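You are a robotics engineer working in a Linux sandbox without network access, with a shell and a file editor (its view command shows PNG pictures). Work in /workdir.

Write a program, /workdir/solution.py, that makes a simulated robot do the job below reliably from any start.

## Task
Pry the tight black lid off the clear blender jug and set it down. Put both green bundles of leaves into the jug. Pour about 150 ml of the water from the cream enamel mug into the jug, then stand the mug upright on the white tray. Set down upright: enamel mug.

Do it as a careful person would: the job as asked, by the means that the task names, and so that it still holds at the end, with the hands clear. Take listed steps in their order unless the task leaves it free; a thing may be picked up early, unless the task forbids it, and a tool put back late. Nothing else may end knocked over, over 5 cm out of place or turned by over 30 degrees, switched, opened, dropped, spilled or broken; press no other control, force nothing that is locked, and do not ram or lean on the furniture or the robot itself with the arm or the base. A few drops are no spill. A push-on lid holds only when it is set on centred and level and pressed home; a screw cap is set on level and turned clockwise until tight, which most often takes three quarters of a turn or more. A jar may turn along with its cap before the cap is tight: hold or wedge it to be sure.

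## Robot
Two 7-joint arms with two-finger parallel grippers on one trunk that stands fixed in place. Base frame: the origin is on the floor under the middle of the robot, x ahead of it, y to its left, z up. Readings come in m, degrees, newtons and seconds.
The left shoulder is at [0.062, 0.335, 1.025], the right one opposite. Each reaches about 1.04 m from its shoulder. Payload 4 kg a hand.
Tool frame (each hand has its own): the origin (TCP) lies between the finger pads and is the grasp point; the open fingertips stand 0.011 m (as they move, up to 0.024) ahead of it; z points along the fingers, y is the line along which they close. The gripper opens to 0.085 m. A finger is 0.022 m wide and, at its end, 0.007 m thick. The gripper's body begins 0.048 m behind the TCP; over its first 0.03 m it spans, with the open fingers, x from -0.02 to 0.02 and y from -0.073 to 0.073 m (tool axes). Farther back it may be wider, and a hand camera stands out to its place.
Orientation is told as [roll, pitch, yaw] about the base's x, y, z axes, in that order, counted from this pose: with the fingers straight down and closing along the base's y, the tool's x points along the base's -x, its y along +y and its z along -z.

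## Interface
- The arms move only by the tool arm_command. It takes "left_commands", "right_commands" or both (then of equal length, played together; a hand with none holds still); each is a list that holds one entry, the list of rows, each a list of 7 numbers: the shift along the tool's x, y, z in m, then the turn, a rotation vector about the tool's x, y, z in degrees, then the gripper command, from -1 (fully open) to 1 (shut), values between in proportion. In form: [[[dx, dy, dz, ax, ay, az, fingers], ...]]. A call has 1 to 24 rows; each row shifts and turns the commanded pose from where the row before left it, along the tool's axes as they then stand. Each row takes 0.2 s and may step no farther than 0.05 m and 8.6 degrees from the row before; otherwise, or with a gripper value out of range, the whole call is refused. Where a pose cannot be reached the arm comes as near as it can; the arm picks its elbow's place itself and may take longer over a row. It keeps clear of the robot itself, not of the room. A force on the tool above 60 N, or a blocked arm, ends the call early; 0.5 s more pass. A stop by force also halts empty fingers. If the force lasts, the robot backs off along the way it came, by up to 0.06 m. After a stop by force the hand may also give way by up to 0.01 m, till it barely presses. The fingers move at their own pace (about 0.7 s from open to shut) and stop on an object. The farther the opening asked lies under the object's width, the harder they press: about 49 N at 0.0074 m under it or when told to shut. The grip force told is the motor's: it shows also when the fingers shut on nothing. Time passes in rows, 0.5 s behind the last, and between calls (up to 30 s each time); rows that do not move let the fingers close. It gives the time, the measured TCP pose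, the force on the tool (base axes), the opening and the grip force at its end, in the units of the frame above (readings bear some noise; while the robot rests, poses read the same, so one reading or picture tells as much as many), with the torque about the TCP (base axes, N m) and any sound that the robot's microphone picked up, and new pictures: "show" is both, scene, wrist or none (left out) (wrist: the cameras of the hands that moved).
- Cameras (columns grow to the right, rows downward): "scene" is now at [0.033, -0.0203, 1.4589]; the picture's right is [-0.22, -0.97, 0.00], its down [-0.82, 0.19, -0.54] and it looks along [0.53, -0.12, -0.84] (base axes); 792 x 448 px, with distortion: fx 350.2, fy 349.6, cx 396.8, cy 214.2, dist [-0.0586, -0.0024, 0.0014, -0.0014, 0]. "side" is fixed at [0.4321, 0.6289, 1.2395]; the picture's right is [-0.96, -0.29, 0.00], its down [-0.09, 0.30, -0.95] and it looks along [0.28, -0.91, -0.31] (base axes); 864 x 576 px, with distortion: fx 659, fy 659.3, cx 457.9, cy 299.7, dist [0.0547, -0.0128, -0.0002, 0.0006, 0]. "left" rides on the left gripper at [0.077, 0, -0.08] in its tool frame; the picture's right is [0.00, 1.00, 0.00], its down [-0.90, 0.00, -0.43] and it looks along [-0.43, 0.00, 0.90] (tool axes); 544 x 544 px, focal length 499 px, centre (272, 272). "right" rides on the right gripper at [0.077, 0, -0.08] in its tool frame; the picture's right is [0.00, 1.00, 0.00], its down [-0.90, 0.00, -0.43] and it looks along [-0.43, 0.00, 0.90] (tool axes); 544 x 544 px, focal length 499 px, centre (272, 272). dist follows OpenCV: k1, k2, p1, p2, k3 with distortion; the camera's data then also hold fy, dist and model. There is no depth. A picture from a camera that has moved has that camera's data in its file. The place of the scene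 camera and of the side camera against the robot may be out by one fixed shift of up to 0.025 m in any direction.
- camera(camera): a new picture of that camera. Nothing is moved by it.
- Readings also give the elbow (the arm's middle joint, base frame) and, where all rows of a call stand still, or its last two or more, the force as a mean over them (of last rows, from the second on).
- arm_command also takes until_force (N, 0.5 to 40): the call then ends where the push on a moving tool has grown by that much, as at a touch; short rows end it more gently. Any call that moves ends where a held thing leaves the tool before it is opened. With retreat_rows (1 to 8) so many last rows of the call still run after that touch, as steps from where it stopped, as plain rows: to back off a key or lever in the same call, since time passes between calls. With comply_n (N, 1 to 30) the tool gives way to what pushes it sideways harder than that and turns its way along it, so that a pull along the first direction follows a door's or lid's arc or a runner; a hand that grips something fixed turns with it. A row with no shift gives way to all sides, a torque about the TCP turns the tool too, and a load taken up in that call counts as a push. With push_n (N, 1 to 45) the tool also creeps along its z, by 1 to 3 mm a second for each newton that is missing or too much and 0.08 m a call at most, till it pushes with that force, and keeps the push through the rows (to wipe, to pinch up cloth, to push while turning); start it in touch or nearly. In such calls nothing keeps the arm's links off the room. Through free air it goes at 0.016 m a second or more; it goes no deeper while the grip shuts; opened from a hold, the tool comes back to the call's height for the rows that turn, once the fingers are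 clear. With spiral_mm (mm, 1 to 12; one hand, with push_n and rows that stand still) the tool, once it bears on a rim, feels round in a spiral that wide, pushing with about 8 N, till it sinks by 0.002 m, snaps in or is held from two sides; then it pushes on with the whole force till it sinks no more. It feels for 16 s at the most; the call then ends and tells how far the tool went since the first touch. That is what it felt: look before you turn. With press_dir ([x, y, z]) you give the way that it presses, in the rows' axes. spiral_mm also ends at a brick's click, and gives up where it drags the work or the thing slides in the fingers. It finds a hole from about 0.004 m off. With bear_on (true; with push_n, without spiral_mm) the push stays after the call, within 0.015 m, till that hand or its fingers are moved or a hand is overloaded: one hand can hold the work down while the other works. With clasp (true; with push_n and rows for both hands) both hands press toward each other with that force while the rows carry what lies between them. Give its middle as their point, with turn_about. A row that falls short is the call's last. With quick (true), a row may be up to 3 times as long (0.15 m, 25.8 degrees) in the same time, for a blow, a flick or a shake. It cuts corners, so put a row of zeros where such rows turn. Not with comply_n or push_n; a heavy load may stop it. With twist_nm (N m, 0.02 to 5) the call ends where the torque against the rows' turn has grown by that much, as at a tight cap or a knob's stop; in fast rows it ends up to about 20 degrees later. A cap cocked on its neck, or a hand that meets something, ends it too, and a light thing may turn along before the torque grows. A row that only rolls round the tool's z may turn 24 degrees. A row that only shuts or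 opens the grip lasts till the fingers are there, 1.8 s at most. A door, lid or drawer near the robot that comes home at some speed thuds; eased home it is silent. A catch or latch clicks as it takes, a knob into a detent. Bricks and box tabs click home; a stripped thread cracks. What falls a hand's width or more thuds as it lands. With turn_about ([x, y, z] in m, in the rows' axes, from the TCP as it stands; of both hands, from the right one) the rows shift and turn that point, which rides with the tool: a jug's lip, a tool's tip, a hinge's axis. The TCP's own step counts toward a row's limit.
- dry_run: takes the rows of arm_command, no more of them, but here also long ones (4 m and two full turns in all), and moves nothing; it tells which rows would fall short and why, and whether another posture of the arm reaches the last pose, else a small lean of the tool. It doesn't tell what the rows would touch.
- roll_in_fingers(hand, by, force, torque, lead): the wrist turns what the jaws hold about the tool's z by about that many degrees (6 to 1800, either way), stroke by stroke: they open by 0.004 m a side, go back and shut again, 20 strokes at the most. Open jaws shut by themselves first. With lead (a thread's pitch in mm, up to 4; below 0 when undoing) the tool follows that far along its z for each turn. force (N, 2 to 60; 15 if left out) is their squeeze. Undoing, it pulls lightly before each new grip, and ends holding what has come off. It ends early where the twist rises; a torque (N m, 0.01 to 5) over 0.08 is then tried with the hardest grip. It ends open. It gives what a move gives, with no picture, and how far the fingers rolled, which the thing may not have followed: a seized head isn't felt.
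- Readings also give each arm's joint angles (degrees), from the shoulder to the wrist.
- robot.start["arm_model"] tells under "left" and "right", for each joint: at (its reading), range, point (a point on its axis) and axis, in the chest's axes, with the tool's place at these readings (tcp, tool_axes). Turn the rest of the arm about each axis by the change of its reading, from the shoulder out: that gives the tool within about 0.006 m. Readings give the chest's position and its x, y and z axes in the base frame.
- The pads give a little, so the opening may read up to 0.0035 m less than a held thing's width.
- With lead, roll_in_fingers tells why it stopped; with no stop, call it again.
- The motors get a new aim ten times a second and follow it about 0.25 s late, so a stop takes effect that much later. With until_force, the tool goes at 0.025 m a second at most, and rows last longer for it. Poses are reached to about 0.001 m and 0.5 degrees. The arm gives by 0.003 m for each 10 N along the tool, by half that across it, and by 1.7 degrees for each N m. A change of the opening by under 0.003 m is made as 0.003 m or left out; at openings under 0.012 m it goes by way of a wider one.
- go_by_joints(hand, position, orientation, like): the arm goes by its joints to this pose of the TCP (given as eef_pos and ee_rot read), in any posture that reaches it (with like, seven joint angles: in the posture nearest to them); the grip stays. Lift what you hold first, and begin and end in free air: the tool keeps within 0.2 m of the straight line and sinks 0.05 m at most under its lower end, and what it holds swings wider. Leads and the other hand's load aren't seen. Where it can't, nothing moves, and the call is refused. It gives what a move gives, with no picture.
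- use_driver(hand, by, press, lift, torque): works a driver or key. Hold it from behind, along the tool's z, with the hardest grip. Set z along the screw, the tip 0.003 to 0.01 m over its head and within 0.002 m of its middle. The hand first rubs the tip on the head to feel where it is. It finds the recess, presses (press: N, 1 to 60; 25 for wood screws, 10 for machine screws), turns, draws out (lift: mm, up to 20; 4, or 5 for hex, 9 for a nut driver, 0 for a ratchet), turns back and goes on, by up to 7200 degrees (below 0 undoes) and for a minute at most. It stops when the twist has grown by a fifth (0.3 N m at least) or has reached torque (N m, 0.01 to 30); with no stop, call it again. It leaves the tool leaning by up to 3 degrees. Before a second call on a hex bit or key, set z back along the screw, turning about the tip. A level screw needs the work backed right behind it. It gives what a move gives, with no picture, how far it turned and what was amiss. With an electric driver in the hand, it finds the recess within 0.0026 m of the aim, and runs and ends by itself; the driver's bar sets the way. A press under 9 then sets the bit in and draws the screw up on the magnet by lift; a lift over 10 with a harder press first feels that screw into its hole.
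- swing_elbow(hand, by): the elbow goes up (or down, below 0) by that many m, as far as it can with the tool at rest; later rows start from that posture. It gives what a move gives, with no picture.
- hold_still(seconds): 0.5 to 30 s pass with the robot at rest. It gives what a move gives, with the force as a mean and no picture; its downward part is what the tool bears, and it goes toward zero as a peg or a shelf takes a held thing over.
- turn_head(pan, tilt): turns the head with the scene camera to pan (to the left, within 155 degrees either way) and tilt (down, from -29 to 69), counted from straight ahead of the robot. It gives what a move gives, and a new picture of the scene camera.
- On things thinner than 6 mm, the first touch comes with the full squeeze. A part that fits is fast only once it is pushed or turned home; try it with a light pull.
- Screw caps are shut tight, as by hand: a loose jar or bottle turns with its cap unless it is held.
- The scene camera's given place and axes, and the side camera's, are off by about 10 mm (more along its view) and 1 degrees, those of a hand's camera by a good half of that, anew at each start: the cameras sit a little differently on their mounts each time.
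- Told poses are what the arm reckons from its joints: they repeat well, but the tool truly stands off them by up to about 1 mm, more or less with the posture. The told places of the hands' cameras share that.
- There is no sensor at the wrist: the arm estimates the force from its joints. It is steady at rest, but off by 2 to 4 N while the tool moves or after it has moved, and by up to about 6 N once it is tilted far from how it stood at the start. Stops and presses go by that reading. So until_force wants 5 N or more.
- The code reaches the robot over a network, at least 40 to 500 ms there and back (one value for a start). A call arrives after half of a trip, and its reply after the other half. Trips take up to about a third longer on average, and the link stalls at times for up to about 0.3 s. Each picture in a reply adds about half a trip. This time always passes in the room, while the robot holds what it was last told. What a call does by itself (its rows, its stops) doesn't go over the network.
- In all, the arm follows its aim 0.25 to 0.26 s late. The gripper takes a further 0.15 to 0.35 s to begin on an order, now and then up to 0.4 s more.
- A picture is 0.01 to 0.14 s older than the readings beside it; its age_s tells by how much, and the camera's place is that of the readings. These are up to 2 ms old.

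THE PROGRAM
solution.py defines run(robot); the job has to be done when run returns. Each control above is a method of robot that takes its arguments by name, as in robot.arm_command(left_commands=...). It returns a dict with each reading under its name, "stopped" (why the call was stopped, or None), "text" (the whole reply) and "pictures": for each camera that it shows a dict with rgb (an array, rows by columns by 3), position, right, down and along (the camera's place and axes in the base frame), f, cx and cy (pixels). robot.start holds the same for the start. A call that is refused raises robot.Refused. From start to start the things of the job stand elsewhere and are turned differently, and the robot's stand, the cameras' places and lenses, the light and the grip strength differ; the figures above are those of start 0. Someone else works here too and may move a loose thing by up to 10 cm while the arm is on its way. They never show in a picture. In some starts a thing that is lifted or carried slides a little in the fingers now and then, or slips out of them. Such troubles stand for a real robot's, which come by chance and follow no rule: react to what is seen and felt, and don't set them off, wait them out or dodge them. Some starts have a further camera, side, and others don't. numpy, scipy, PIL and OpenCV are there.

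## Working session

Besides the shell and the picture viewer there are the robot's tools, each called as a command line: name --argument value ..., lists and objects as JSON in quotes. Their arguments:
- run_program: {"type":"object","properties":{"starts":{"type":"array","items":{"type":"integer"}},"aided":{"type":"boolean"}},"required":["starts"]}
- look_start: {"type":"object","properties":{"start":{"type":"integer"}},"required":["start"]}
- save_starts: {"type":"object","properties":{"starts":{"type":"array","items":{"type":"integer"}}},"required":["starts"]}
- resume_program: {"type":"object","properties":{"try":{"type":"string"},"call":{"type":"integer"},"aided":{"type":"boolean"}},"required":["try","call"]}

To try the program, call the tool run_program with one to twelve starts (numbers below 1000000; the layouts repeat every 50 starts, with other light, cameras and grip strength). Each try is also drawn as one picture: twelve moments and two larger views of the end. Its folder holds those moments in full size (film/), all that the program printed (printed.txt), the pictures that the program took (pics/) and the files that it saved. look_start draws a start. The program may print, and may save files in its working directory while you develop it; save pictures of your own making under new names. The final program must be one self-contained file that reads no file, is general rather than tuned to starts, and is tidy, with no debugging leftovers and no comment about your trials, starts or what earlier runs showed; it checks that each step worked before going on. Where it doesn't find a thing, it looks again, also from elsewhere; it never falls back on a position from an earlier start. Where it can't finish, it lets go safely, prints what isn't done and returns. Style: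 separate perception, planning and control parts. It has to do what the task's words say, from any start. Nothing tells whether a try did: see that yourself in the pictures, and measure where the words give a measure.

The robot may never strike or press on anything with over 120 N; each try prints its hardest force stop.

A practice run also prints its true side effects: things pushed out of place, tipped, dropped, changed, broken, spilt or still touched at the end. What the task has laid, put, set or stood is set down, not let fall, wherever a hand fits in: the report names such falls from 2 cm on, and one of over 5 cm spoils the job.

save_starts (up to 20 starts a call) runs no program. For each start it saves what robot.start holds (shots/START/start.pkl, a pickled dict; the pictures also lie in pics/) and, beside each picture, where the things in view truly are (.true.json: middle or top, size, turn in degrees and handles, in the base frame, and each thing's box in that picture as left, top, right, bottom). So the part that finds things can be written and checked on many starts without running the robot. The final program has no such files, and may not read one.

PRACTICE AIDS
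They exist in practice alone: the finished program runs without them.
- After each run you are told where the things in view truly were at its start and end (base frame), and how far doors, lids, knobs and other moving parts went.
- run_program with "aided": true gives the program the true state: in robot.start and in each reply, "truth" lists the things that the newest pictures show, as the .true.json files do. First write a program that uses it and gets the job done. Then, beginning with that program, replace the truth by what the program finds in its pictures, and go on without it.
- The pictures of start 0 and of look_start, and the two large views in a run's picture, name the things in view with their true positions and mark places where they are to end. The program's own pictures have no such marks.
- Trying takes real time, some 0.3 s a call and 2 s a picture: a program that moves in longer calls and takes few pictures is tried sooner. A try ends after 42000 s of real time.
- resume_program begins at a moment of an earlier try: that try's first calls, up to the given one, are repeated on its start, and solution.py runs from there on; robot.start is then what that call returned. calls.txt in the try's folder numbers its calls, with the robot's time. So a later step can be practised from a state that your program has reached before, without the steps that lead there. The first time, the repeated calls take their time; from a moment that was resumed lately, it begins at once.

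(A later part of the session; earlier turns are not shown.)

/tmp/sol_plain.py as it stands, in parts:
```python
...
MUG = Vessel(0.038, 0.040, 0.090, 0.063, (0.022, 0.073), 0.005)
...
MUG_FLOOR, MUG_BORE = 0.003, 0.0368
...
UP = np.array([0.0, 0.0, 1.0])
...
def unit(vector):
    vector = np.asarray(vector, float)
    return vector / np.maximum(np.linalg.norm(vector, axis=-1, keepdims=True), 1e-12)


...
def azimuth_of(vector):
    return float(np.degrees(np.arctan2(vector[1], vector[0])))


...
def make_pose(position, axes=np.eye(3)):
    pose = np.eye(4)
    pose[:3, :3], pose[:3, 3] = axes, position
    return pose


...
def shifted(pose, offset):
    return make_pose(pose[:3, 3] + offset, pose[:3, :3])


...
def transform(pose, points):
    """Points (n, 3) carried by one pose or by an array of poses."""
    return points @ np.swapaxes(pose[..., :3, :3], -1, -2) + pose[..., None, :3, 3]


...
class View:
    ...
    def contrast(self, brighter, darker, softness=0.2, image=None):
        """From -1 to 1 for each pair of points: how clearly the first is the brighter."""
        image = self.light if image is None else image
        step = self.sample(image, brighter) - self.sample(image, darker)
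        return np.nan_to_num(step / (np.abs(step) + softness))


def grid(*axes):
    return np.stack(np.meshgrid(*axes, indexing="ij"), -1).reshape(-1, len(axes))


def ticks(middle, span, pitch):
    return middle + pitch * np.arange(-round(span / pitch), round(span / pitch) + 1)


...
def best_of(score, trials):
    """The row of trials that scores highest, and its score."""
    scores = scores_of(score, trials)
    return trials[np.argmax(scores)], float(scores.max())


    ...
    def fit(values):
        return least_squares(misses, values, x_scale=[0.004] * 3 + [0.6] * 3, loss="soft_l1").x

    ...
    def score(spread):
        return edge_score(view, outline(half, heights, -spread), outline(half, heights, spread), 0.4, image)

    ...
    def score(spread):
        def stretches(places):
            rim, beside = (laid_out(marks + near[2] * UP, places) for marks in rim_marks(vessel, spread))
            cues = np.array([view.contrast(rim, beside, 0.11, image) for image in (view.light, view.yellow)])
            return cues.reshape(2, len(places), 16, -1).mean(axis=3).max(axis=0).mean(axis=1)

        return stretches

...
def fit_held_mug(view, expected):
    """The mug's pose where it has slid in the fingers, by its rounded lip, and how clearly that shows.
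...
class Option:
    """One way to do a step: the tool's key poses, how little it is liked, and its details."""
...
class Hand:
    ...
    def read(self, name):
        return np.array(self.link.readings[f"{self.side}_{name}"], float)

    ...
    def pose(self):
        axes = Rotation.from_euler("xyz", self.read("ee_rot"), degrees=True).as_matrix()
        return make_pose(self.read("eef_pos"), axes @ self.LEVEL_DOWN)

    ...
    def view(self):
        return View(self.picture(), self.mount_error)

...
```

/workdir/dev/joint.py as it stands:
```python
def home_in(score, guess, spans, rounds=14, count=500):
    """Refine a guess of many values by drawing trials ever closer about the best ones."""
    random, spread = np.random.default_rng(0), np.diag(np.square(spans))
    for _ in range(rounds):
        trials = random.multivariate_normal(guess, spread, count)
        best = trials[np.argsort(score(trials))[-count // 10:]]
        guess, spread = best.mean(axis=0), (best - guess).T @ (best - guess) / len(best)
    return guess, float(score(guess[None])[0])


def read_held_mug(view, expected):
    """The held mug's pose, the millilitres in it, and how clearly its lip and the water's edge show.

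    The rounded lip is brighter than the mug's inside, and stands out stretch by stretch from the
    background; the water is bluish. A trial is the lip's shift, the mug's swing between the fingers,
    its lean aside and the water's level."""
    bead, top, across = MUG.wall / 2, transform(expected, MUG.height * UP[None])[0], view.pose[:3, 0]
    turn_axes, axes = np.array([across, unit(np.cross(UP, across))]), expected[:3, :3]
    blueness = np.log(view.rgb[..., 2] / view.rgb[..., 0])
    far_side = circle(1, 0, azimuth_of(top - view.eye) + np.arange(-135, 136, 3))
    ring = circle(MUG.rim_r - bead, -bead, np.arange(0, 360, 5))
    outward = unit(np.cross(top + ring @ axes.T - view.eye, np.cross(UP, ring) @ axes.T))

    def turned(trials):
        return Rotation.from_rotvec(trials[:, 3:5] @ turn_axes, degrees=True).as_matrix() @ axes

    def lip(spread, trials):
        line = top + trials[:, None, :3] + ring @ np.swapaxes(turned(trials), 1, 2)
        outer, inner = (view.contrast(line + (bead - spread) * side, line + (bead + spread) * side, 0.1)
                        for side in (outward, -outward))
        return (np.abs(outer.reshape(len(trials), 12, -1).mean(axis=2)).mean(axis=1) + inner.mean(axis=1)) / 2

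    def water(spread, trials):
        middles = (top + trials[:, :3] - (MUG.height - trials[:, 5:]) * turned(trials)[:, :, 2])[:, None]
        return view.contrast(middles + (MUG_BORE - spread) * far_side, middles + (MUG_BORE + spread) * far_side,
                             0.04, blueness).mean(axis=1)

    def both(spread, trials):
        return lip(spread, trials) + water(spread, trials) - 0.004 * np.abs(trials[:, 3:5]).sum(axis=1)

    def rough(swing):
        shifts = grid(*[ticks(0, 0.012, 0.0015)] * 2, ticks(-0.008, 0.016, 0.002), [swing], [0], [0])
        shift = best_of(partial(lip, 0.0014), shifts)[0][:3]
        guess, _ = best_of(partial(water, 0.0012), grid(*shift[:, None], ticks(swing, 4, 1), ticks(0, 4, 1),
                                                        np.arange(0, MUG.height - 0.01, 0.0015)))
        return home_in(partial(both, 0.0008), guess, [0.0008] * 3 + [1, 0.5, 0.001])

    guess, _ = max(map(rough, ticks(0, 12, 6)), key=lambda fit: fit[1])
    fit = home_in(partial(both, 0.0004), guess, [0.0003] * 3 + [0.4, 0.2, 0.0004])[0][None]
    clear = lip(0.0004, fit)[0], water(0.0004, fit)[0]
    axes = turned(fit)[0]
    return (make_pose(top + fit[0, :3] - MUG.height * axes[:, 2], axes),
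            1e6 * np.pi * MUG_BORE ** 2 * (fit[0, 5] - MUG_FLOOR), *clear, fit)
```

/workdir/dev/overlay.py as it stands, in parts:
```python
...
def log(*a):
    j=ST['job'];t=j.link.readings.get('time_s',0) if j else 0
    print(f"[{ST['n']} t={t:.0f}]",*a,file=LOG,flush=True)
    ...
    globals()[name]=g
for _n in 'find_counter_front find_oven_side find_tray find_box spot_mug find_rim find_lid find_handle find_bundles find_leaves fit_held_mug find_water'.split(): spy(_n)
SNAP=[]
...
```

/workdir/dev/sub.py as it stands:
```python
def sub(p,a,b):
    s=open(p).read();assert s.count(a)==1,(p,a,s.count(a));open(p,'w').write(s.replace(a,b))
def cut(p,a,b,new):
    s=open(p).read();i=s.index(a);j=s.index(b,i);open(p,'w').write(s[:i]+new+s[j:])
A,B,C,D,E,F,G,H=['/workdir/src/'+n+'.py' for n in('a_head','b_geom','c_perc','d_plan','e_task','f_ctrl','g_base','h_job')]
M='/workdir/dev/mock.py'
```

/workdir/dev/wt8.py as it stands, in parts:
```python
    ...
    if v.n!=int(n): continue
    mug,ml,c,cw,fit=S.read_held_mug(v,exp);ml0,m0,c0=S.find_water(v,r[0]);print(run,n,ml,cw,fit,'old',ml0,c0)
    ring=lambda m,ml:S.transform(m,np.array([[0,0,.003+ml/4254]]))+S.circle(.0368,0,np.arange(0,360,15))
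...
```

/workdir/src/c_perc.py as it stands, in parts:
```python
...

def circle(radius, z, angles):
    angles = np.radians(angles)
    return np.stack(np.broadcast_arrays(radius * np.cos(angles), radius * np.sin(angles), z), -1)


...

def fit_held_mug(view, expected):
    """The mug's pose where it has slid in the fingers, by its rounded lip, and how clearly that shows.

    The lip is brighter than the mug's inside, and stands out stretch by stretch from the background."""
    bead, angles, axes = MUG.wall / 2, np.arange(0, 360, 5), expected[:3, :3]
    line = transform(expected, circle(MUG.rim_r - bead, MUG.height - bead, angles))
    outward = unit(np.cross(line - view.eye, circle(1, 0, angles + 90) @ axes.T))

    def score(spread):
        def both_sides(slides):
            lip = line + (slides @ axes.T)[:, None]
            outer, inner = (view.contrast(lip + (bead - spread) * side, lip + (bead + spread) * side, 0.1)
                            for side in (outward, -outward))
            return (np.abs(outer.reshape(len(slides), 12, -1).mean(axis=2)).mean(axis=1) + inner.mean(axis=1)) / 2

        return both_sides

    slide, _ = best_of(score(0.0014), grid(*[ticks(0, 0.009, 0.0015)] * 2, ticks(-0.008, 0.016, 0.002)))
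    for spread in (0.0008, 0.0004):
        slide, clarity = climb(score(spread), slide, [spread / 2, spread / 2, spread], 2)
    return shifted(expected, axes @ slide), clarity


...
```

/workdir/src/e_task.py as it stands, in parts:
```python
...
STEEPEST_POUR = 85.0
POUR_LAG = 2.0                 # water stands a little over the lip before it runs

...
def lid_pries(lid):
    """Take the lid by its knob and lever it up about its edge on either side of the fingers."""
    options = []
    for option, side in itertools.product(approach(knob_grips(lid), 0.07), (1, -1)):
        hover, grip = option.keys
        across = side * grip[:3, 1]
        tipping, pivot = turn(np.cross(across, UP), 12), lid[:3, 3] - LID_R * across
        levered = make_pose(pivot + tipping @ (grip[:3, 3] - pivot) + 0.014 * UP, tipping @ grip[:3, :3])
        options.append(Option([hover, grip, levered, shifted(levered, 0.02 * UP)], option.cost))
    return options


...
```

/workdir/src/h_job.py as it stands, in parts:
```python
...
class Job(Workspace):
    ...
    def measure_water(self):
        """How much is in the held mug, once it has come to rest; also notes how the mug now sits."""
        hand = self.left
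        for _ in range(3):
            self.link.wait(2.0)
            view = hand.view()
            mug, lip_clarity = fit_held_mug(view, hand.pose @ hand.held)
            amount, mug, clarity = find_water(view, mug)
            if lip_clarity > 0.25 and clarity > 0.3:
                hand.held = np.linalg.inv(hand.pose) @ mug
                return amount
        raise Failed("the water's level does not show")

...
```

```bash
cd /workdir; cat src/f_ctrl.py; cat dev/mock.py | head -150
```

```text
# ======================================================================================
# Control
# ======================================================================================
SOFT_SQUEEZE, LEAST_SQUEEZE, SLACK_SQUEEZE = 12.0, 7.0, 5.0      # newtons, on a bundle
SOFT_STIFFNESS = 2700.0        # newtons for each metre that the jaws are told to close on it


class Link:
    """The robot's calls, its newest readings and the sounds that it has heard."""

    def __init__(self, robot):
        self.robot, self.readings, self.sounds = robot, robot.start, []

    def call(self, name, **arguments):
        try:
            reply = getattr(self.robot, name)(**arguments)
        except self.robot.Refused as refusal:
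            raise Refused(f"{name} was refused: {refusal}") from None
        if "left_eef_pos" in reply:
            self.readings = reply
        if reply.get("heard"):
            self.sounds.append(str(reply["heard"]))
        return reply

    def heard(self, sound):
        return any(sound in heard for heard in self.sounds)

    def wait(self, seconds):
        self.call("hold_still", seconds=seconds)


class Hand:
    """One arm with its gripper and camera. It keeps track of the commanded pose, its aim."""

    LEVEL_DOWN = np.diag([-1.0, 1.0, -1.0])        # the tool's axes at roll = pitch = yaw = 0

    def __init__(self, link, side):
        self.link, self.side = link, side
        self.arm = Arm(link.readings["arm_model"][side], np.array(link.readings["chest position"]))
        self.aim, self.opening = self.pose, FULL_OPENING
        self.mount_error = np.eye(4)
        self.load, self.held = None, None          # what it holds, and that thing's pose in the tool
        self.origin = None                         # the tool's pose when it took that thing
        self.way_out = None                        # where to draw back to from among the things

    def read(self, name):
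        return np.array(self.link.readings[f"{self.side}_{name}"], float)

    @property
    def pose(self):
        axes = Rotation.from_euler("xyz", self.read("ee_rot"), degrees=True).as_matrix()
        return make_pose(self.read("eef_pos"), axes @ self.LEVEL_DOWN)

    @property
    def joints(self):
        return self.read("joint angles")

    @property
    def gap(self):
        return float(self.read("finger_gap"))

    @property
    def squeeze(self):
        return float(self.read("grip_force"))

    @property
    def grips_something(self):
        return self.squeeze > 0.8 and self.gap > 0.002

    def take(self, load, pose):
        self.load, self.held, self.origin = load, np.linalg.inv(self.pose) @ pose, self.pose

    def picture(self):
        return self.link.call("camera", camera=self.side)["pictures"][self.side]

    def view(self):
        return View(self.picture(), self.mount_error)

    def send(self, steps, openings, **options):
        """Play rows of a step and an opening. Returns whether a touch that was asked for ended them."""
        fingers = np.clip(1 - 2 * np.broadcast_to(openings, len(steps)) / FULL_OPENING, -1, 1)
        rows = np.column_stack([steps, fingers]).tolist()
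        reply = self.link.call("arm_command", **{f"{self.side}_commands": [rows]}, **options)
        stop = reply["stopped"]
        short = any("out of reach" in key for key in reply)
        if stop or short:
            self.aim = self.pose
        if stop and "left the tool" in stop:
            raise Slipped("it slipped out of the fingers")
        if short or (stop and "as was asked" not in stop):
            raise Failed(stop or f"the {self.side} arm fell short of a pose")
        return bool(stop)

    def move(self, *keys, step=0.03, turn_step=6.0, **options):
        """Go straight from key pose to key pose; step and turn_step, per row, set the pace."""
        poses = densify(np.array([self.aim, *keys]), step, turn_step)
        changes = np.linalg.inv(poses[:-1]) @ poses[1:]
        steps = np.column_stack([changes[:, :3, 3],
                                 Rotation.from_matrix(changes[:, :3, :3]).as_rotvec(degrees=True)])
        for index in range(0, len(steps), 24):
            self.aim = poses[min(index + 24, len(steps))]
            if self.send(steps[index:index + 24], self.opening, **options):
                return True
        return False

    def settle(self, pose):
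        """In free air, take out what the tool stands off this pose."""
        distance, angle = separation(self.pose, pose)
        if distance > 0.0012 or angle > 0.8:
            self.aim = self.pose
            self.move(pose, step=0.01, turn_step=3)
        self.aim = pose

    def set_opening(self, *openings):
        self.opening = openings[-1]
        self.send(np.zeros((len(openings), 6)), openings)

    def go_by_joints(self, route, pose):
        """Follow a route of postures to a pose."""
        for joints in route[1:-1]:
            self.hop(joints, self.arm.forward(joints)[2])
        self.hop(route[-1], pose)

    def hop(self, joints, pose):
        """Go to a posture; the way is halved while it is long or bent, or the robot refuses it."""
        way = np.linspace(self.joints, joints, 9)
        tools, swing = self.arm.forward(way)[2], np.abs(way[-1] - way[0]).max()
        if swing < 90 and tools[:, 2, 3].min() > tools[[0, -1], 2, 3].min() - 0.03:
            angles = Rotation.from_matrix(pose[:3, :3] @ self.LEVEL_DOWN).as_euler("xyz", degrees=True)
            try:
                stop = self.link.call("go_by_joints", hand=self.side, position=pose[:3, 3].tolist(),
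                                      orientation=angles.tolist(), like=joints.tolist())["stopped"]
            except Refused:
                if swing < 20:
                    return self.move(pose)
            else:
                self.aim = self.pose if stop else pose
                if stop:
                    raise (Slipped if "left the tool" in stop else Failed)(stop)
                return
        self.hop(way[4], tools[4])
        self.hop(joints, pose)

    def feel_way(self, *keys):
        """Move among the things; a touch ends the step."""
        if self.move(*keys, step=0.005, turn_step=2, until_force=9):
            raise Failed(f"the {self.side} hand touched something on its way")

    def shut_on(self, load, pose, width, press=0.012):
        self.set_opening(max(width - press, 0))
        if abs(self.gap - width) > 0.007 or self.squeeze < 10:
            raise Failed(f"the fingers did not close on the {load}")
        self.take(load, pose)

    def close_gently(self, opening, narrowest):
        """Close on a soft thing just firmly enough to carry it.

        Jaws that creep up on it may jerk and crush it, so too light a grip is opened and made anew."""
        clear = self.opening
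        while opening > narrowest:
            with suppress(Slipped):
                self.set_opening(opening)
            if self.squeeze > LEAST_SQUEEZE:
                return
            opening -= (SOFT_SQUEEZE - self.squeeze) / SOFT_STIFFNESS
            with suppress(Slipped):
                self.set_opening(clear)
        raise Failed("the fingers closed on nothing")

    def tighten(self):
        """Take up a soft grip that has eased, by the jaws' least step."""
        while self.squeeze < SLACK_SQUEEZE:
            if not self.grips_something:
                raise Slipped("it is not between the fingers")
            self.set_opening(self.opening - 0.0031)

    def pull_toward(self, pose, limit):
        """Pull on what is held until it gives, or ease off at this force; whether it gave."""
        self.link.sounds.clear()
        seated, resting = self.aim, self.read("ft_force")[2]
        for stage in densify(np.array([seated, pose]), 0.003, 1.5)[1:]:
            self.move(stage, step=0.0015, turn_step=0.75)
            pull = resting - self.read("ft_force")[2]
            if self.link.heard("pop") or (self.pose[2, 3] > seated[2, 3] + 0.02 and pull < 6):
                return True
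            if pull > limit:
                break
        self.move(seated, step=0.003, turn_step=1.5)
        return False

    def lower_to_touch(self, drop):
        """Lower a held thing until it rests; it is expected to after this drop."""
        level = self.aim[2, 3] - drop
        if drop > 0.008:
            self.move(shifted(self.aim, (0.006 - drop) * UP), step=0.004, until_force=6)
        for _ in range(4):
            before = self.aim[2, 3]
            if not self.move(shifted(self.aim, -0.03 * UP), step=0.0014, until_force=5):
                break
            if self.aim[2, 3] < level + 0.002 or self.aim[2, 3] > before - 0.002:
                return
        raise Failed("nothing was felt under the held thing")

    def set_down(self, pose):
        """Lower a held thing to where it rests, a little under this pose of the tool or above it."""
        self.move(shifted(pose, 0.02 * UP), step=0.012)
        self.lower_to_touch(0.02 + PLACING_GAP)

    def let_go(self, opening):
        self.load, self.held = None, None
        with suppress(Slipped):
            self.set_opening(min(opening, FULL_OPENING))

    def draw_back(self):
        way_out, self.way_out = self.way_out, None
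        if way_out is not None:
            self.move(way_out, step=0.012, turn_step=3)
import os;os.environ['OMP_NUM_THREADS']=os.environ['OPENBLAS_NUM_THREADS']='1'
import pickle,sys,time,copy,numpy as np,traceback
sys.path.insert(0,'/workdir/dev')
from rec import S
from scipy.spatial.transform import Rotation as R
LAY=pickle.load(open('/workdir/dev/layouts.pkl','rb'))
def variant(n):
    L=copy.deepcopy(LAY[n%30])
    if n<30: return L
    r=np.random.default_rng(n)
    for _ in range(200):
        M=copy.deepcopy(L);f=M['front']
        M['jug']=(r.uniform(f+.06,f+.28),max(L['jug'][1]+r.uniform(-.04,.04),M['side']+.075),r.uniform(-180,180))
        M['mug']=(r.uniform(f+.04,f+.33),L['mug'][1]+r.uniform(-.04,.04),r.choice([0,r.uniform(-180,180)]))
        t=np.array(L['tray']);d=np.array([r.uniform(f+.14,f+.28)-t[0],r.uniform(-.04,.04),r.uniform(-12,12)+r.choice([0,180])]);M['tray']=tuple(t+d)
        T=S.turn(S.UP,d[2])[:2,:2];M['bundles']=[(*(t[:2]+d[:2]+T@(np.array(b[:2])-t[:2])),b[2]+d[2]) for b in L['bundles']]
        w=S.World();fill(w,M)
        ok=S.clearance_along(w.jug[None],S.JUG_BALLS+[0,0,.001,0],w.solids('jug','counter'))>0.004 and w.inside_tray(w.jug[:3,3])<-.05 and w.inside_tray(w.mug[:3,3])<-.05 and S.clearance_along(w.mug[None],S.MUG_BALLS,w.solids('mug','counter'))>0.006
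        if ok and all(f+.03<b[0]<f+.39 for b in M['bundles']): return M
    return L
def fill(w,L):
    sp=lambda v,z:S.standing_pose(np.array([v[0],v[1],z]),v[2] if len(v)>2 else 0)
    w.front,w.oven_side=L['front'],L['side'];w.jug=sp(L['jug'],.76);w.mug=sp(L['mug'],.76);w.tray=sp(L['tray'],.764);w.box=sp(L['box'],.76)
    w.bundles=[sp(b,.785) for b in L['bundles']];w.surveyed=True
class Robot:
    class Refused(Exception): pass
    def __init__(s,L):
        s.start=dict(L['start']);s.r=dict(s.start);s.arm={k:S.Arm(s.r['arm_model'][k],np.array(s.r['chest position'])) for k in('left','right')}
        s.q={k:np.array(s.r[k+'_joint angles'],float) for k in s.arm};s.T=0;s.calls=0
        for k in s.arm: s.put(k,s.arm[k].forward(s.q[k])[2])
        s.start=dict(s.r)
    def put(s,k,P):
        s.r[k+'_eef_pos']=P[:3,3].copy();s.r[k+'_ee_rot']=R.from_matrix(P[:3,:3]@S.Hand.LEVEL_DOWN).as_euler('xyz',degrees=True);s.r[k+'_joint angles']=s.q[k].copy();setattr(s,k,P)
    def reply(s,**k): s.calls+=1;return dict(s.r,stopped=None,pictures={'left':0,'right':0,'scene':0},**k)
    def arm_command(s,left_commands=None,right_commands=None,**o):
        k='left' if left_commands else 'right';P=getattr(s,k);bad={}
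        for row in (left_commands or right_commands)[0]:
            assert np.linalg.norm(row[:3])<=.05 and np.linalg.norm(row[3:6])<=8.6
            P=P@S.make_pose(row[:3],R.from_rotvec(row[3:6],degrees=True).as_matrix());s.T+=.2
            if np.any(row[:6]):
                s.q[k],e=s.arm[k].converge(s.q[k],P,4)
                if e>.003 or s.arm[k].slack(s.q[k])<-3: bad={'out of reach':1}
        s.r[k+'_finger_gap']=max((1-row[6])/2*.085,s.r.get(k+'_width',0));s.r[k+'_grip_force']=10*(s.r[k+'_finger_gap']>(1-row[6])/2*.085+1e-6);s.put(k,P);s.T+=.7;return s.reply(**bad)
    def go_by_joints(s,hand,position,orientation,like):
        P=S.make_pose(position,R.from_euler('xyz',orientation,degrees=True).as_matrix()@S.Hand.LEVEL_DOWN)
        q,e=s.arm[hand].converge(np.array(like),P,4);s.T+=1+np.abs(q-s.q[hand]).max()/25;s.q[hand]=q;s.put(hand,P);return s.reply()
    def camera(s,camera): return s.reply()
    def turn_head(s,**k): return s.reply()
    def hold_still(s,seconds): s.T+=seconds;return s.reply()
G={}
S.View=lambda *a:None
S.Job.calibrate=lambda s,h:s.park(h)
def locate_room(s):
    s.overview();w=s.world;fill(w,G['L']);w.surveyed=False
    s.look(s.right,np.array([w.front+.25,w.oven_side+.2,.76]),(0.58,0.64),(55,60),-15);s.look(s.right,np.array([w.front+.44,w.oven_side,.96]),(.6,.66),(25,30),-25);s.look(s.left,S.at_height(w.box[:3,3],.83),(0.45,0.5),(70,60,50))
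S.Job.locate_room=locate_room
S.Job.sight_jug=lambda s,v,near,span,**k:near
S.Job.sight_tray=lambda s,v,near:s.world.tray
S.Job.sight_bundles=lambda s,v,near,half:list(s.world.bundles)
S.find_handle=lambda ves,si:(S.azimuth_of((G['job'].world.jug if ves is S.JUG else G['job'].world.mug)[:3,0]),1)
S.find_rim=lambda v,ves,near,span:(near,1)
S.find_lid=lambda v,near,span:(near,1)
S.bundle_lies_at=lambda v,p:True
S.fit_held_mug=lambda v,e:(e,1)
S.find_water=lambda v,m:(G["ml"],m,1)
def leaves(a,jug):
    out=[np.zeros((0,3))]
    for p in G['in']:
        g=S.grid(S.ticks(p[0],.02,.004),S.ticks(p[1],.02,.004),S.ticks(.14,.036,.004));out.append(g[np.hypot(g[:,0]-p[0],g[:,1]-p[1])<.022])
    if len(G['in'])>1:
        r=np.random.default_rng(G['n']);c=S.circle(r.uniform(.015,.036),0,r.uniform(0,360));top=r.choice([0,.02,.035,.05])
        g=S.grid(S.ticks(c[0],.02,.004),S.ticks(c[1],.02,.004),np.arange(.173,.185+top,.004));out.append(g[S.Rod(c,c+(.165+top)*S.UP,.021).distance(g)<0])
        if 'out' not in G: G['out']=1;G['log'].append('out%.0f'%(1000*top))
    return np.vstack(out)
S.find_leaves=leaves
def grip(h,width):
    h.link.robot.r[h.side+'_width']=width;h.set_opening(max(width-.004,0))
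S.Hand.shut_on=lambda h,load,pose,width,press=0:(grip(h,max(width,.006)),h.take(load,pose))
S.Hand.close_gently=lambda h,*a:grip(h,.04)
S.Hand.pull_toward=lambda h,p,l:(h.move(S.densify(np.array([h.aim,p]),.003,1.5)[5]),True)[1]
S.Hand.lower_to_touch=lambda h,d:h.move(S.shifted(h.aim,-d*S.UP))
_lg=S.Hand.let_go
def let_go(h,o):
    w=G['job'].world
    if h.load=='bundle' and h.pose[2,3]>.88: G['in'].append((np.linalg.inv(w.jug)@h.pose@h.held)[:3,3]);G['log'].append('top%.0f'%(1000*(G['in'][-1][2]+.075-.185)))
    h.link.robot.r[h.side+'_width']=0;_lg(h,o)
S.Hand.let_go=let_go
_tm=S.Job.tip_mug
def tip(s,pour,amount,tilt):
    _tm(s,pour,amount,tilt);G['ml']=S.water_kept(tilt-2)
    if 'pour' not in G: G['pour']=1;G['log'].append('mug dip%.0f q1=%.0f'%(np.degrees(np.arccos(s.left.held[0,2])),s.left.joints[0]));G['log'].append('pour lip%.0f h%.0f'%(S.wrap(pour.azimuth-S.azimuth_of(np.cross(S.UP,s.left.pose[:3,1]))),1000*(pour.point[2]-s.world.jug[2,3]-.185)))
S.Job.tip_mug=tip
_cj=S.Job.carry_jug
def cj(s,t):
    a=s.world.jug;_cj(s,t);b=s.world.jug;G['log'].append('carry(%.2f,%.2f%s %.2f/%.0f)'%(b[0,3],b[1,3],' TRAY'*bool(b[2,3]>.761),*S.separation(a,b)))
S.Job.carry_jug=cj
_tb=S.Job.take_bundle
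def tb(s,h):
    _tb(s,h);o=h.origin;G['log'].append('%s dip%.0f%s roll%.0f'%(h.side[0],np.degrees(np.arccos(h.held[2,0])),'f'*bool(o[2,0]<-.05),np.degrees(np.arcsin(abs(o[2,1])))))
S.Job.take_bundle=tb
_ji=S.Job.__init__
def ji(s,r): _ji(s,r);G['job']=s
S.Job.__init__=ji
S.print=lambda *a:G['log'].append('<'+' '.join(map(str,a))+'>') if not a[0].startswith(('Poured','All')) else 0
_at=S.Job.attempt
S.Job.attempt=lambda s,step,tries=1:_at(s,step,1)
def one(n):
    G.clear();G.update(n=n,L=variant(n),log=[],ml=178+(n*37)%35,**{'in':[]});r=Robot(G['L']);t=time.process_time()
    try: S.run(r)
    except Exception: G['log'].append(traceback.format_exc()[-600:])
    w=G['job'].world
    if w.lid is not None and w.lid[2,3]>.761: G['log'].append('LIDONTRAY')
    return f"{n} T{r.T:.0f} cpu{time.process_time()-t:.0f} "+' '.join(G['log'])
if __name__=='__main__':
    from multiprocessing import Pool
    ns=eval(sys.argv[1])
    with Pool(int(os.environ.get("P",2))) as p:
        for line in p.imap(one,ns): print(line.replace('0.','.'),flush=True)
```

```bash
cd /workdir; sed -n '/^class Option/,$p' src/d_plan.py | head -150; cat dev/lg.sh
```

```text
class Option:
    """One way to do a step: the tool's key poses, how little it is liked, and its details."""
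    keys: list
    cost: float = 0.0
    detail: object = None


@dataclass
class Plan:
    """An option that the arm can follow, from the posture first to the posture last."""
    keys: list
    cost: float
    detail: object
    first: np.ndarray
    last: np.ndarray


def first(plans):
    return next(iter(plans), None)


def shortfall(value, wanted):
    return np.clip(1 - value / wanted, 0, None)


def search(arm, joints, options, balls, solids, from_here=False):
    """Yield the options that can be followed without a collision, as plans, good ones first.

    Each option begins in a posture of its own, or with from_here in the given one."""
    def within_reach(option):
        wrists = np.array([key[:3, 3] - Arm.HAND * key[:3, 2] for key in option.keys[from_here:]])
        return np.linalg.norm(wrists - arm.shoulder, axis=-1).max() < Arm.WRIST_REACH

    options = sorted(filter(within_reach, options), key=lambda option: option.cost)
    for index in range(0, len(options), 100):
        yield from try_options(arm, joints, options[index:index + 100], balls, solids, from_here)


def least_room(rooms, from_here):
    """The least clearance along each path. Where the arm stands too close already, it may move away."""
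    grace = np.clip(0.002 - rooms[:, :1], 0, None) * shortfall(np.arange(rooms.shape[1]), 8)
    return (rooms + from_here * grace).min(axis=1)


def try_options(arm, joints, options, balls, solids, from_here):
    paths = densify(np.array([option.keys for option in options]), 0.025, 8)
    room = least_room(clearance(transform(paths, balls[:, :3]), balls[:, 3], solids), from_here)
    cost = np.array([option.cost for option in options]) + shortfall(room, 0.015)
    free = np.flatnonzero(room > 0)
    if not len(free):
        return []
    starts = np.tile(joints, (len(free), 1, 1)) if from_here else arm.postures(paths[free, 0])
    owner, starts = np.repeat(free, starts.shape[1]), starts.reshape(-1, 7)
    cost = cost[owner] + np.abs(starts - joints).mean(axis=1) / 150 + arm.strain(starts)
    trial = np.flatnonzero(arm.slack(starts) > (-90 if from_here else 6))
    trial = trial[np.argsort(cost[trial] + 1.5 * shortfall(arm.slack(starts[trial]), 30) ** 2)[:500]]
    if not len(trial):
        return []

    postures, miss = arm.track(starts[trial], paths[owner[trial]])
    slack = arm.slack(postures)[:, from_here:].min(axis=1)
    room = least_room(arm.link_clearance(arm.forward(postures)[0], solids), from_here)
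    wrist_bend = np.abs(postures[..., 5]).min(axis=1)
    total = cost[trial] + 1.5 * (shortfall(slack, 30) ** 2 + shortfall(room, 0.06) ** 2
                                 + (paths.shape[1] > 1) * shortfall(wrist_bend, 25) ** 2)
    plans = {}
    for index in np.argsort(total):
        if miss[index] < 0.008 and slack[index] > 4 and room[index] > 0:
            option = options[owner[trial[index]]]
            plans.setdefault(id(option), Plan(option.keys, total[index], option.detail,
                                              postures[index, 0], postures[index, -1]))
    return list(plans.values())


def find_route(arm, start, goal, balls, solids, random):
    """Postures that lead from start to goal in free air, by way of two others; or None."""
    shares = np.linspace(0, 1, 13)[1:, None]
    best = np.linspace(start, goal, 4)[None]
    for spread in (0, 15, 35, 20, 10, 5):
        routes = np.repeat(best, 80 if spread else 1, axis=0)
        noise = random.normal(0, spread, (len(routes) - 1, 3, 7))
        routes[1:, 1:3] += noise[:, :1] * 0.8 + noise[:, 1:] * 0.6
        routes[:, 1:3] = np.clip(routes[:, 1:3], arm.low + 6, arm.high - 6)
        legs = np.diff(routes, axis=1)
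        postures = (routes[:, :3, None] + shares * legs[:, :, None]).reshape(len(routes), -1, 7)
        points, _, tools = arm.forward(postures)
        room = np.minimum(clearance(transform(tools, balls[:, :3]), balls[:, 3], solids),
                          arm.link_clearance(points, solids))
        travel = np.linalg.norm(np.diff(tools[..., :3, 3], axis=1), axis=-1)
        cost = (30 * (shortfall(room[:, 1:], 0.05) ** 2 * (travel + 0.003)).sum(axis=1)
                + travel.sum(axis=1) + np.linalg.norm(legs, axis=-1).sum(axis=1) / 300
                + 100 * np.clip(-room.min(axis=1), 0, None))
        index = np.argmin(cost)
        best, room = routes[index][None], room[index]
        if not spread and room.min() > min(0.035, room[0] - 0.002, room[-1] - 0.002):
            return [start, goal]
    return list(best[0]) if room.min() > min(0.005, room[0] - 0.001, room[-1] - 0.001) else None

#!/bin/bash
# usage: lg.sh rundir from to [v]
f=$(ls -d /workdir/runs/$1* | head -1)/log.txt
awk -v a=$2 -v b=$3 '{n=substr($1,2)+0; if(n>=a&&n<=b) print}' $f | { if [ -z "$4" ]; then grep -vE '\] +[lr] [0-9]+ p '; else cat; fi; } | sed -E 's/ +/ /g; s/\b0\.([0-9])/.\1/g' | cut -c1-${W:-230}
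```

```bash
cd /workdir; cp -r src dev/src_ctx10; cat > /tmp/e1.py <<'EOF'
import sys;sys.path.insert(0,'/workdir/dev')
from sub import *
s=open(C).read()
i=s.index('def fit_held_mug(')
new='''def read_held_mug(view, expected):
    """The held mug's pose, the millilitres in it, and whether its lip and the water's edge show clearly.

    The rounded lip is brighter than the mug's inside, and stands out stretch by stretch from the
    background; the water is bluish. A trial is the lip's shift, the mug's swing between the fingers,
    its lean aside and the water's level."""
    bead, top, across = MUG.wall / 2, transform(expected, MUG.height * UP[None])[0], view.pose[:3, 0]
    turn_axes, axes = np.array([across, unit(np.cross(UP, across))]), expected[:3, :3]
    blueness = np.log(view.rgb[..., 2] / view.rgb[..., 0])
    far_side = circle(1, 0, azimuth_of(top - view.eye) + np.arange(-135, 136, 3))
    ring = circle(MUG.rim_r - bead, -bead, np.arange(0, 360, 5))
    outward = unit(np.cross(top + ring @ axes.T - view.eye, np.cross(UP, ring) @ axes.T))

    def turned(trials):
        return Rotation.from_rotvec(trials[:, 3:5] @ turn_axes, degrees=True).as_matrix() @ axes

    def lip(spread, trials):
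        line = top + trials[:, None, :3] + ring @ np.swapaxes(turned(trials), 1, 2)
        outer, inner = (view.contrast(line + (bead - spread) * side, line + (bead + spread) * side, 0.1)
                        for side in (outward, -outward))
        return (np.abs(outer.reshape(len(trials), 12, -1).mean(axis=2)).mean(axis=1) + inner.mean(axis=1)) / 2

    def water(spread, trials):
        middles = (top + trials[:, :3] - (MUG.height - trials[:, 5:]) * turned(trials)[:, :, 2])[:, None]
        return view.contrast(middles + (MUG_BORE - spread) * far_side, middles + (MUG_BORE + spread) * far_side,
                             0.04, blueness).mean(axis=1)

    def both(spread, trials):
        return lip(spread, trials) + water(spread, trials) - 0.004 * np.abs(trials[:, 3:5]).sum(axis=1)

    def rough(swing):
        shifts = grid(*[ticks(0, 0.012, 0.0015)] * 2, ticks(-0.008, 0.016, 0.002), [swing], [0], [0])
        shift = best_of(partial(lip, 0.0014), shifts)[0][:3]
        guess, _ = best_of(partial(water, 0.0012), grid(*shift[:, None], ticks(swing, 4, 1), ticks(0, 4, 1),
                                                        np.arange(0, MUG.height - 0.01, 0.0015)))
        return home_in(partial(both, 0.0008), guess, [0.0008] * 3 + [1, 0.5, 0.001])

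    start, _ = max(map(rough, ticks(0, 12, 6)), key=lambda fit: fit[1])
    best = home_in(partial(both, 0.0004), start, [0.0003] * 3 + [0.4, 0.2, 0.0004])[0][None]
    mug = make_pose(top + best[0, :3] - MUG.height * turned(best)[0, :, 2], turned(best)[0])
    return (mug, 1e6 * np.pi * MUG_BORE ** 2 * (best[0, 5] - MUG_FLOOR),
            lip(0.0004, best)[0] > 0.25 and water(0.0004, best)[0] > 0.3)
'''
open(C,'w').write(s[:i]+new)
sub(C,'''def circle(radius, z, angles):''','''def home_in(score, guess, spans, rounds=14, count=500):
    """Refine a guess of many values by drawing trials ever closer about the best ones."""
    random, spread = np.random.default_rng(0), np.diag(np.square(spans))
    for _ in range(rounds):
        trials = random.multivariate_normal(guess, spread, count)
        best = trials[np.argsort(score(trials))[-count // 10:]]
        guess, spread = best.mean(axis=0), (best - guess).T @ (best - guess) / len(best)
    return guess, float(score(guess[None])[0])


def circle(radius, z, angles):''')
cut(H,'''            view = hand.view()
            mug, lip_clarity''','''                hand.held = np.linalg.inv(hand.pose) @ mug''','''            mug, amount, clear = read_held_mug(hand.view(), hand.pose @ hand.held)
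            if clear:
''')
sub(M,'''S.fit_held_mug=lambda v,e:(e,1)
S.find_water=lambda v,m:(G["ml"],m,1)''','''S.read_held_mug=lambda v,e:(e,G["ml"],True)''')
sub('/workdir/dev/overlay.py','fit_held_mug find_water','read_held_mug')
sub(E,'POUR_LAG = 2.0 ','POUR_LAG = 3.0 ')
# pry direction
sub(E,'''    """Take the lid by its knob and lever it up about its edge on either side of the fingers."""''','''    """Take the lid by its knob and lever it up about its edge on either side of the fingers.

    The edge that rises is best toward the jug's handle, where the jug is held down."""''')
sub(E,'''        options.append(Option([hover, grip, levered, shifted(levered, 0.02 * UP)], option.cost))''','''        options.append(Option([hover, grip, levered, shifted(levered, 0.02 * UP)],
                              option.cost + 0.5 * (1 - across @ lid[:3, 0])))''')
EOF
python3 /tmp/e1.py; grep -n "POUR_LAG" src/*.py; W=210 bash dev/lg.sh 050_start69 60 400 | head -120
```

```text
src/e_task.py:15:POUR_LAG = 3.0                 # water stands a little over the lip before it runs
src/h_job.py:351:        hand, lag = self.left, POUR_LAG
[60 t=125] TRUTH blender jug [ .607 -.435 .853 139. 0. ]
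[61 t=127] == set_lid_down
[61 t=127] reach a place for the lid plan c=.73 [P(.618,-.439,1.015 x@4 z@-15/61), P(.618,-.439,1.015 x@4 z@-15/61), P(.819,-.412,1.016 x@0 z@0/62), P(.819,-.412,.813 x@0 z@0/62), P(.786,-.413,.875 x@0 z@0/62)]
[62 t=131] TRUTH blender lid [ .824 -.412 .992 141. 2. ]
[63 t=135] TRUTH blender lid [ .824 -.411 .809 141. 3. ]
[64 t=138] TRUTH blender lid [ .824 -.411 .784 141. 2. ]
[65 t=141] TRUTH blender lid [ .825 -.411 .779 141. 1. ]
[68 t=144] find_lid [view68, [ .824 -.412 .76 ], [.03, .03]] -> [[ .8233 -.4116 .76 ], .7624]
[70 t=152] travel [left, a place to wait] -> plan c=.16 [P(.420,.400,1.120 x@-45 z@-45/50)] q=[-44. 0. 0. 106. -41. 77. 100.] None cpu .0
[74 t=161] travel [right, a place to look from] -> plan c=.09 [P(.567,-.446,1.123 x@0 z@0/64)] q=[-18. 10. 0. 87. -9. 58. 21.] None cpu .7
[75 t=161] find_rim [view75, JUG, [ .6236 -.4463 .76 ]] -> [[ .6234 -.4506 .76 ], .6552]
[75 t=161] find_handle [JUG, [[view75, [ .6234 -.4506 .76 ]]]] -> [138, .2866]
[78 t=172] travel [right, a place to look from] -> plan c=.37 [P(.474,-.600,1.097 x@45 z@45/24)] q=[-87. 41. -38. 83. -42. 81. 112.] None cpu .7
[79 t=172] find_rim [view79, JUG, [ .6234 -.4506 .76 ]] -> [[ .6235 -.4512 .76 ], .4711]
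[79 t=172] find_leaves [[view75, view79], P(.623,-.451,.760 x@141 z@0/-90)] -> []
[79 t=172] == load_bundle
[81 t=177] travel [left, a place to look from] -> plan c=.21 [P(.593,-.057,.978 x@-90 z@-90/64)] q=[ 25. 42. -0. 62. -26. 66. 74.] None cpu .0
[82 t=177] find_bundles [view82, [ .593 -.116 .785], [.2, .2]] -> [[ .625 -.123 88. ], [ .566 -.113 79. ]]
[82 t=177] workable [P(.623,-.451,.760 x@141 z@0/-90)] -> True cpu .8
[82 t=177] == take_bundle
[84 t=184] travel [left, a bundle] -> plan c=1.58 [P(.541,-.146,.888 x@-98 z@46/72), P(.559,-.138,.795 x@-98 z@46/72)] q=[53. 62. -0. 35. 18. 86. 45.] [P(.566,-.113,.785 x@79 z@0/-90), P(-.022,-.000,.017 x@-180
[94 t=201] TRUTH bundle [ .567 -.112 .817 -98. 17. ]
[95 t=204] TRUTH bundle [ .549 -.121 .918 -98. 17. ]
[95 t=204] == insert_bundle
[96 t=208] TRUTH bundle [ .761 -.402 .792 -63. 35. ] blender lid [ .829 -.415 .778 141. 0. ]
[96 t=208] go_by_joints stopped (left hand): the held thing left the tool; the commanded pose is now the measured one thud
[96 t=208] PRINT load_bundle: stopped (left hand): the held thing left the tool; the commanded pose is now the measured one
[96 t=208] == recover
[97 t=210] TRUTH bundle [ .702 -.428 .784 -68. 108. ]
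[99 t=213] == load_bundle
[100 t=217] travel [left, a place to wait] -> plan c=.34 [P(.420,.250,1.120 x@-45 z@-45/50)] q=[-15. -10. 1. 116. -40. 60. 77.] None cpu .0
[103 t=228] travel [right, a place to look from] -> plan c=.36 [P(.574,-.422,1.123 x@-30 z@-30/64)] q=[ -3. 11. 0. 85. 13. 60. -31.] None cpu .7
[104 t=228] find_rim [view104, JUG, [ .6234 -.4506 .76 ]] -> [[ .624 -.4504 .76 ], .6924]
[104 t=228] find_handle [JUG, [[view104, [ .624 -.4504 .76 ]]]] -> [138, .2307]
[107 t=241] travel [right, a place to look from] -> plan c=.70 [P(.504,-.570,1.055 x@45 z@45/24)] q=[-61. 36. 0. 90. -62. 88. 129.] None cpu .7
[108 t=241] find_rim [view108, JUG, [ .624 -.4504 .76 ]] -> [[ .6233 -.4509 .76 ], .5016]
[108 t=241] find_leaves [[view104, view108], P(.624,-.450,.760 x@141 z@0/-90)] -> []
[111 t=251] travel [right, a place to look from] -> plan c=.28 [P(.643,-.293,.974 x@15 z@15/64)] q=[ -0. 25. -0. 95. -11. 35. 23.] None cpu .7
[112 t=251] find_bundles [view112, [ .7005 -.2776 .781 ], [.2, .2]] -> [[ .6925 -.4046 -71. ]]
[112 t=251] workable [P(.624,-.450,.760 x@141 z@0/-90)] -> True cpu 1.0
[113 t=256] travel [right, a place to look from] -> plan c=.13 [P(.575,-.422,1.123 x@-30 z@-30/64)] q=[ -3. 11. 0. 85. 13. 60. -31.] None cpu .0
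[114 t=256] find_rim [view114, JUG, [ .624 -.4504 .76 ]] -> [[ .6239 -.4501 .76 ], .6857]
[114 t=256] find_handle [JUG, [[view114, [ .6239 -.4501 .76 ]]]] -> [139, .2058]
[116 t=264] travel [right, a place to wait] -> plan c=.26 [P(.420,-.400,1.120 x@15 z@15/50)] q=[-35. -13. 1. 118. -38. 54. 68.] None cpu .0
[118 t=270] travel [left, a place to look from] -> plan c=.65 [P(.444,-.270,1.139 x@-45 z@-45/24)] q=[ 65. 23. 0. 96. -79. -19. 70.] None cpu .0
[119 t=270] find_rim [view119, JUG, [ .6239 -.4501 .76 ]] -> [[ .626 -.4526 .76 ], .7031]
[119 t=270] find_leaves [[view114, view119], P(.624,-.450,.760 x@141 z@0/-90)] -> []
[119 t=270] == take_bundle
[123 t=286] travel [right, a bundle] -> plan c=2.38 [P(.676,-.358,.876 x@-71 z@-71/60), P(.684,-.379,.787 x@-71 z@-71/60)] q=[ -14. 62. -59. 73. -101. -88. 60.] [P(.693,-.405,.781 x@-71 z@0/-90), P(.020,.000,.0
[124 t=286] PRINT load_bundle: the bundle is not where it was
[124 t=286] == recover
[125 t=288] == load_bundle
[127 t=296] travel [left, a place to wait] -> plan c=.54 [P(.420,.250,1.120 x@15 z@15/50)] q=[ 39. -13. 1. 117. 39. 56. -70.] None cpu .0
[131 t=305] travel [right, a place to look from] -> plan c=.50 [P(.596,-.401,1.123 x@-60 z@-60/64)] q=[ -21. 28. -47. 70. -134. -86. 97.] None cpu .7
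[132 t=305] find_rim [view132, JUG, [ .6239 -.4501 .76 ]] -> [[ .6243 -.4504 .76 ], .6608]
[132 t=305] find_handle [JUG, [[view132, [ .6243 -.4504 .76 ]]]] -> [139, .1523]
[136 t=323] travel [right, a place to look from] -> plan c=.77 [P(.495,-.579,1.132 x@45 z@45/33)] q=[-84. 35. -42. 78. -35. 79. 99.] None cpu .7
[137 t=323] find_rim [view137, JUG, [ .6243 -.4504 .76 ]] -> [[ .6231 -.4508 .76 ], .5472]
[137 t=323] find_leaves [[view132, view137], P(.624,-.450,.760 x@141 z@0/-90)] -> []
[140 t=335] travel [right, a place to look from] -> plan c=.40 [P(.651,-.363,.974 x@-45 z@-45/64)] q=[ 7. 31. -0. 85. 27. 51. -67.] None cpu .7
[141 t=335] find_bundles [view141, [ .6925 -.4046 .781 ], [.2, .2]] -> [[ .7035 -.4276 -66. ]]
[141 t=335] workable [P(.624,-.450,.760 x@141 z@0/-90)] -> True cpu .9
[142 t=340] travel [right, a place to look from] -> plan c=.13 [P(.569,-.436,1.123 x@-15 z@-15/64)] q=[-11. 10. 0. 88. 2. 56. -5.] None cpu .0
[143 t=340] find_rim [view143, JUG, [ .6243 -.4504 .76 ]] -> [[ .6238 -.4503 .76 ], .6586]
[143 t=340] find_handle [JUG, [[view143, [ .6238 -.4503 .76 ]]]] -> [138, .266]
[144 t=345] travel [right, a place to wait] -> plan c=.34 [P(.420,-.250,1.120 x@-15 z@-15/50)] q=[ 39. -13. 1. 117. 39. 56. -70.] None cpu .0
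[147 t=356] travel [left, a place to look from] -> plan c=1.22 [P(.624,-.238,1.097 x@-90 z@-90/24)] q=[ 15. 54. -30. 52. -44. 50. 84.] None cpu .7
[148 t=356] find_rim [view148, JUG, [ .6238 -.4503 .76 ]] -> [[ .6256 -.4536 .76 ], .6367]
[148 t=356] find_leaves [[view143, view148], P(.624,-.450,.760 x@141 z@0/-90)] -> []
[148 t=356] == take_bundle
[150 t=362] REFUSED go_by_joints was refused: it found no way there; nothing moved [65.4, 44.0, 4.1, 113.8, 14.0, 79.3, -68.2] [ 69. 69. 37. 108. 7. 111. -27.] [.205, -.2249, .875] [ .186 -.265 .992]
[154 t=372] TRUTH blender jug [ .613 -.44 .853 138. 0. ]
[154 t=372] travel [right, a bundle] -> plan c=3.75 [P(.703,-.355,.861 x@-38 z@-79/31), P(.695,-.400,.791 x@-38 z@-79/31)] q=[ 48. 83. 77. 63. -17. 65. -61.] [P(.704,-.428,.781 x@-66 z@0/-90), P(.007,-.000,.030
[167 t=394] TRUTH bundle [ .701 -.429 .814 -67. 108. ]
[168 t=396] TRUTH bundle [ .707 -.397 .87 -67. 108. ]
[168 t=396] PRINT load_bundle: the right arm fell short of a pose
[168 t=396] == recover
[169 t=398] == put_back
[170 t=400] TRUTH bundle [ .701 -.43 .833 -67. 108. ]
[170 t=400] travel [right, where it took the bundle] -> plan c=2.00 [P(.694,-.399,.841 x@-38 z@-78/31)] q=[ 47. 84. 76. 70. -19. 57. -59.] None cpu .0
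[171 t=403] TRUTH bundle [ .701 -.429 .789 -67. 108. ]
[174 t=410] == load_bundle
[177 t=416] travel [left, a place to wait] -> plan c=.03 [P(.420,.400,1.120 x@-45 z@-45/50)] q=[-44. 0. 0. 106. -41. 77. 100.] None cpu .6
[181 t=425] travel [right, a place to look from] -> plan c=.41 [P(.610,-.399,1.083 x@-75 z@-75/64)] q=[ 29. 32. 40. 68. 5. 77. -70.] None cpu .6
[182 t=425] find_rim [view182, JUG, [ .6238 -.4503 .76 ]] -> [[ .6276 -.4573 .76 ], .5769]
[182 t=425] find_handle [JUG, [[view182, [ .6276 -.4573 .76 ]]]] -> [137, .07942]
[185 t=439] travel [right, a place to look from] -> plan c=1.08 [P(.481,-.542,1.055 x@30 z@30/24)] q=[-64. 25. 0. 111. -71. 76. 135.] None cpu .7
[186 t=439] find_rim [view186, JUG, [ .6276 -.4573 .76 ]] -> [[ .6265 -.4578 .76 ], .642]
[186 t=439] find_leaves [[view182, view186], P(.628,-.457,.760 x@141 z@0/-90)] -> []
[190 t=456] travel [right, a place to look from] -> plan c=.52 [P(.703,-.367,.974 x@-90 z@-90/64)] q=[ 9. 53. 0. 41. 26. 90. -100.] None cpu .8
[191 t=456] find_bundles [view191, [ .7033 -.4264 .781 ], [.2, .2]] -> [[ .7033 -.4304 -66. ]]
[191 t=456] workable [P(.628,-.457,.760 x@141 z@0/-90)] -> True cpu .7
[193 t=465] travel [right, a place to look from] -> plan c=.29 [P(.571,-.457,1.123 x@0 z@0/64)] q=[-19. 11. 0. 86. -10. 58. 22.] None cpu .0
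[194 t=465] find_rim [view194, JUG, [ .6276 -.4573 .76 ]] -> [[ .627 -.4573 .76 ], .5768]
[194 t=465] find_handle [JUG, [[view194, [ .627 -.4573 .76 ]]]] -> [136, .4343]
[195 t=471] travel [right, a place to wait] -> plan c=-.03 [P(.420,-.400,1.120 x@45 z@45/50)] q=[-44. 0. 1. 106. -41. 77. 100.] None cpu .0
[196 t=476] travel [left, a place to look from] -> plan c=.89 [P(.536,-.299,1.132 x@-60 z@-60/33)] q=[ 49. 33. -1. 71. -23. 22. 28.] None cpu .0
[197 t=476] find_rim [view197, JUG, [ .627 -.4573 .76 ]] -> [[ .6301 -.4596 .76 ], .7494]
[197 t=476] find_leaves [[view194, view197], P(.627,-.457,.760 x@136 z@0/-90)] -> []
[197 t=476] == take_bundle
[199 t=485] REFUSED go_by_joints was refused: it found no way there; nothing moved [13.4, 11.7, 39.2, 121.0, -27.5, 90.9, 133.5] [ 70. 24. 79. 136. -14. 106. 169.] [.2434, -.2546, 1.0112] [ .043 -.227 1.045]
[200 t=488] REFUSED go_by_joints was refused: it found no way there; nothing moved [37.9, 16.5, 53.6, 128.4, -20.9, 97.4, 148.8] [ 70. 24. 79. 136. -14. 106. 169.] [.1378, -.2299, 1.0148] [ .043 -.227 1.045]
[200 t=488] REFUSED go_by_joints was refused: it found no way there; nothing moved [37.9, 16.5, 53.6, 128.4, -20.9, 97.4, 148.8] [ 54. 20. 66. 132. -18. 102. 159.] [.1378, -.2299, 1.0148] [ .089 -.227 1.028]
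[201 t=489] PRINT load_bundle: the right arm fell short of a pose
[201 t=489] == recover
[202 t=491] == return_jug
[204 t=498] travel [left, rest] -> plan c=.22 [P(.240,.900,1.080 x@72 z@72/45)] q=[-73. 13. -0. 103. -2. 19. 2.] None cpu .0
[206 t=508] travel [right, rest] -> plan c=.42 [P(.240,-.900,1.080 x@-72 z@-72/45)] q=[-73. 13. -0. 103. -2. 19. 2.] None cpu .0
[206 t=508] PRINT Not done: put the first bundle in; put the second bundle in; pour the water; stand the mug on the tray
[206 t=508] cpu total 33.874060217
```

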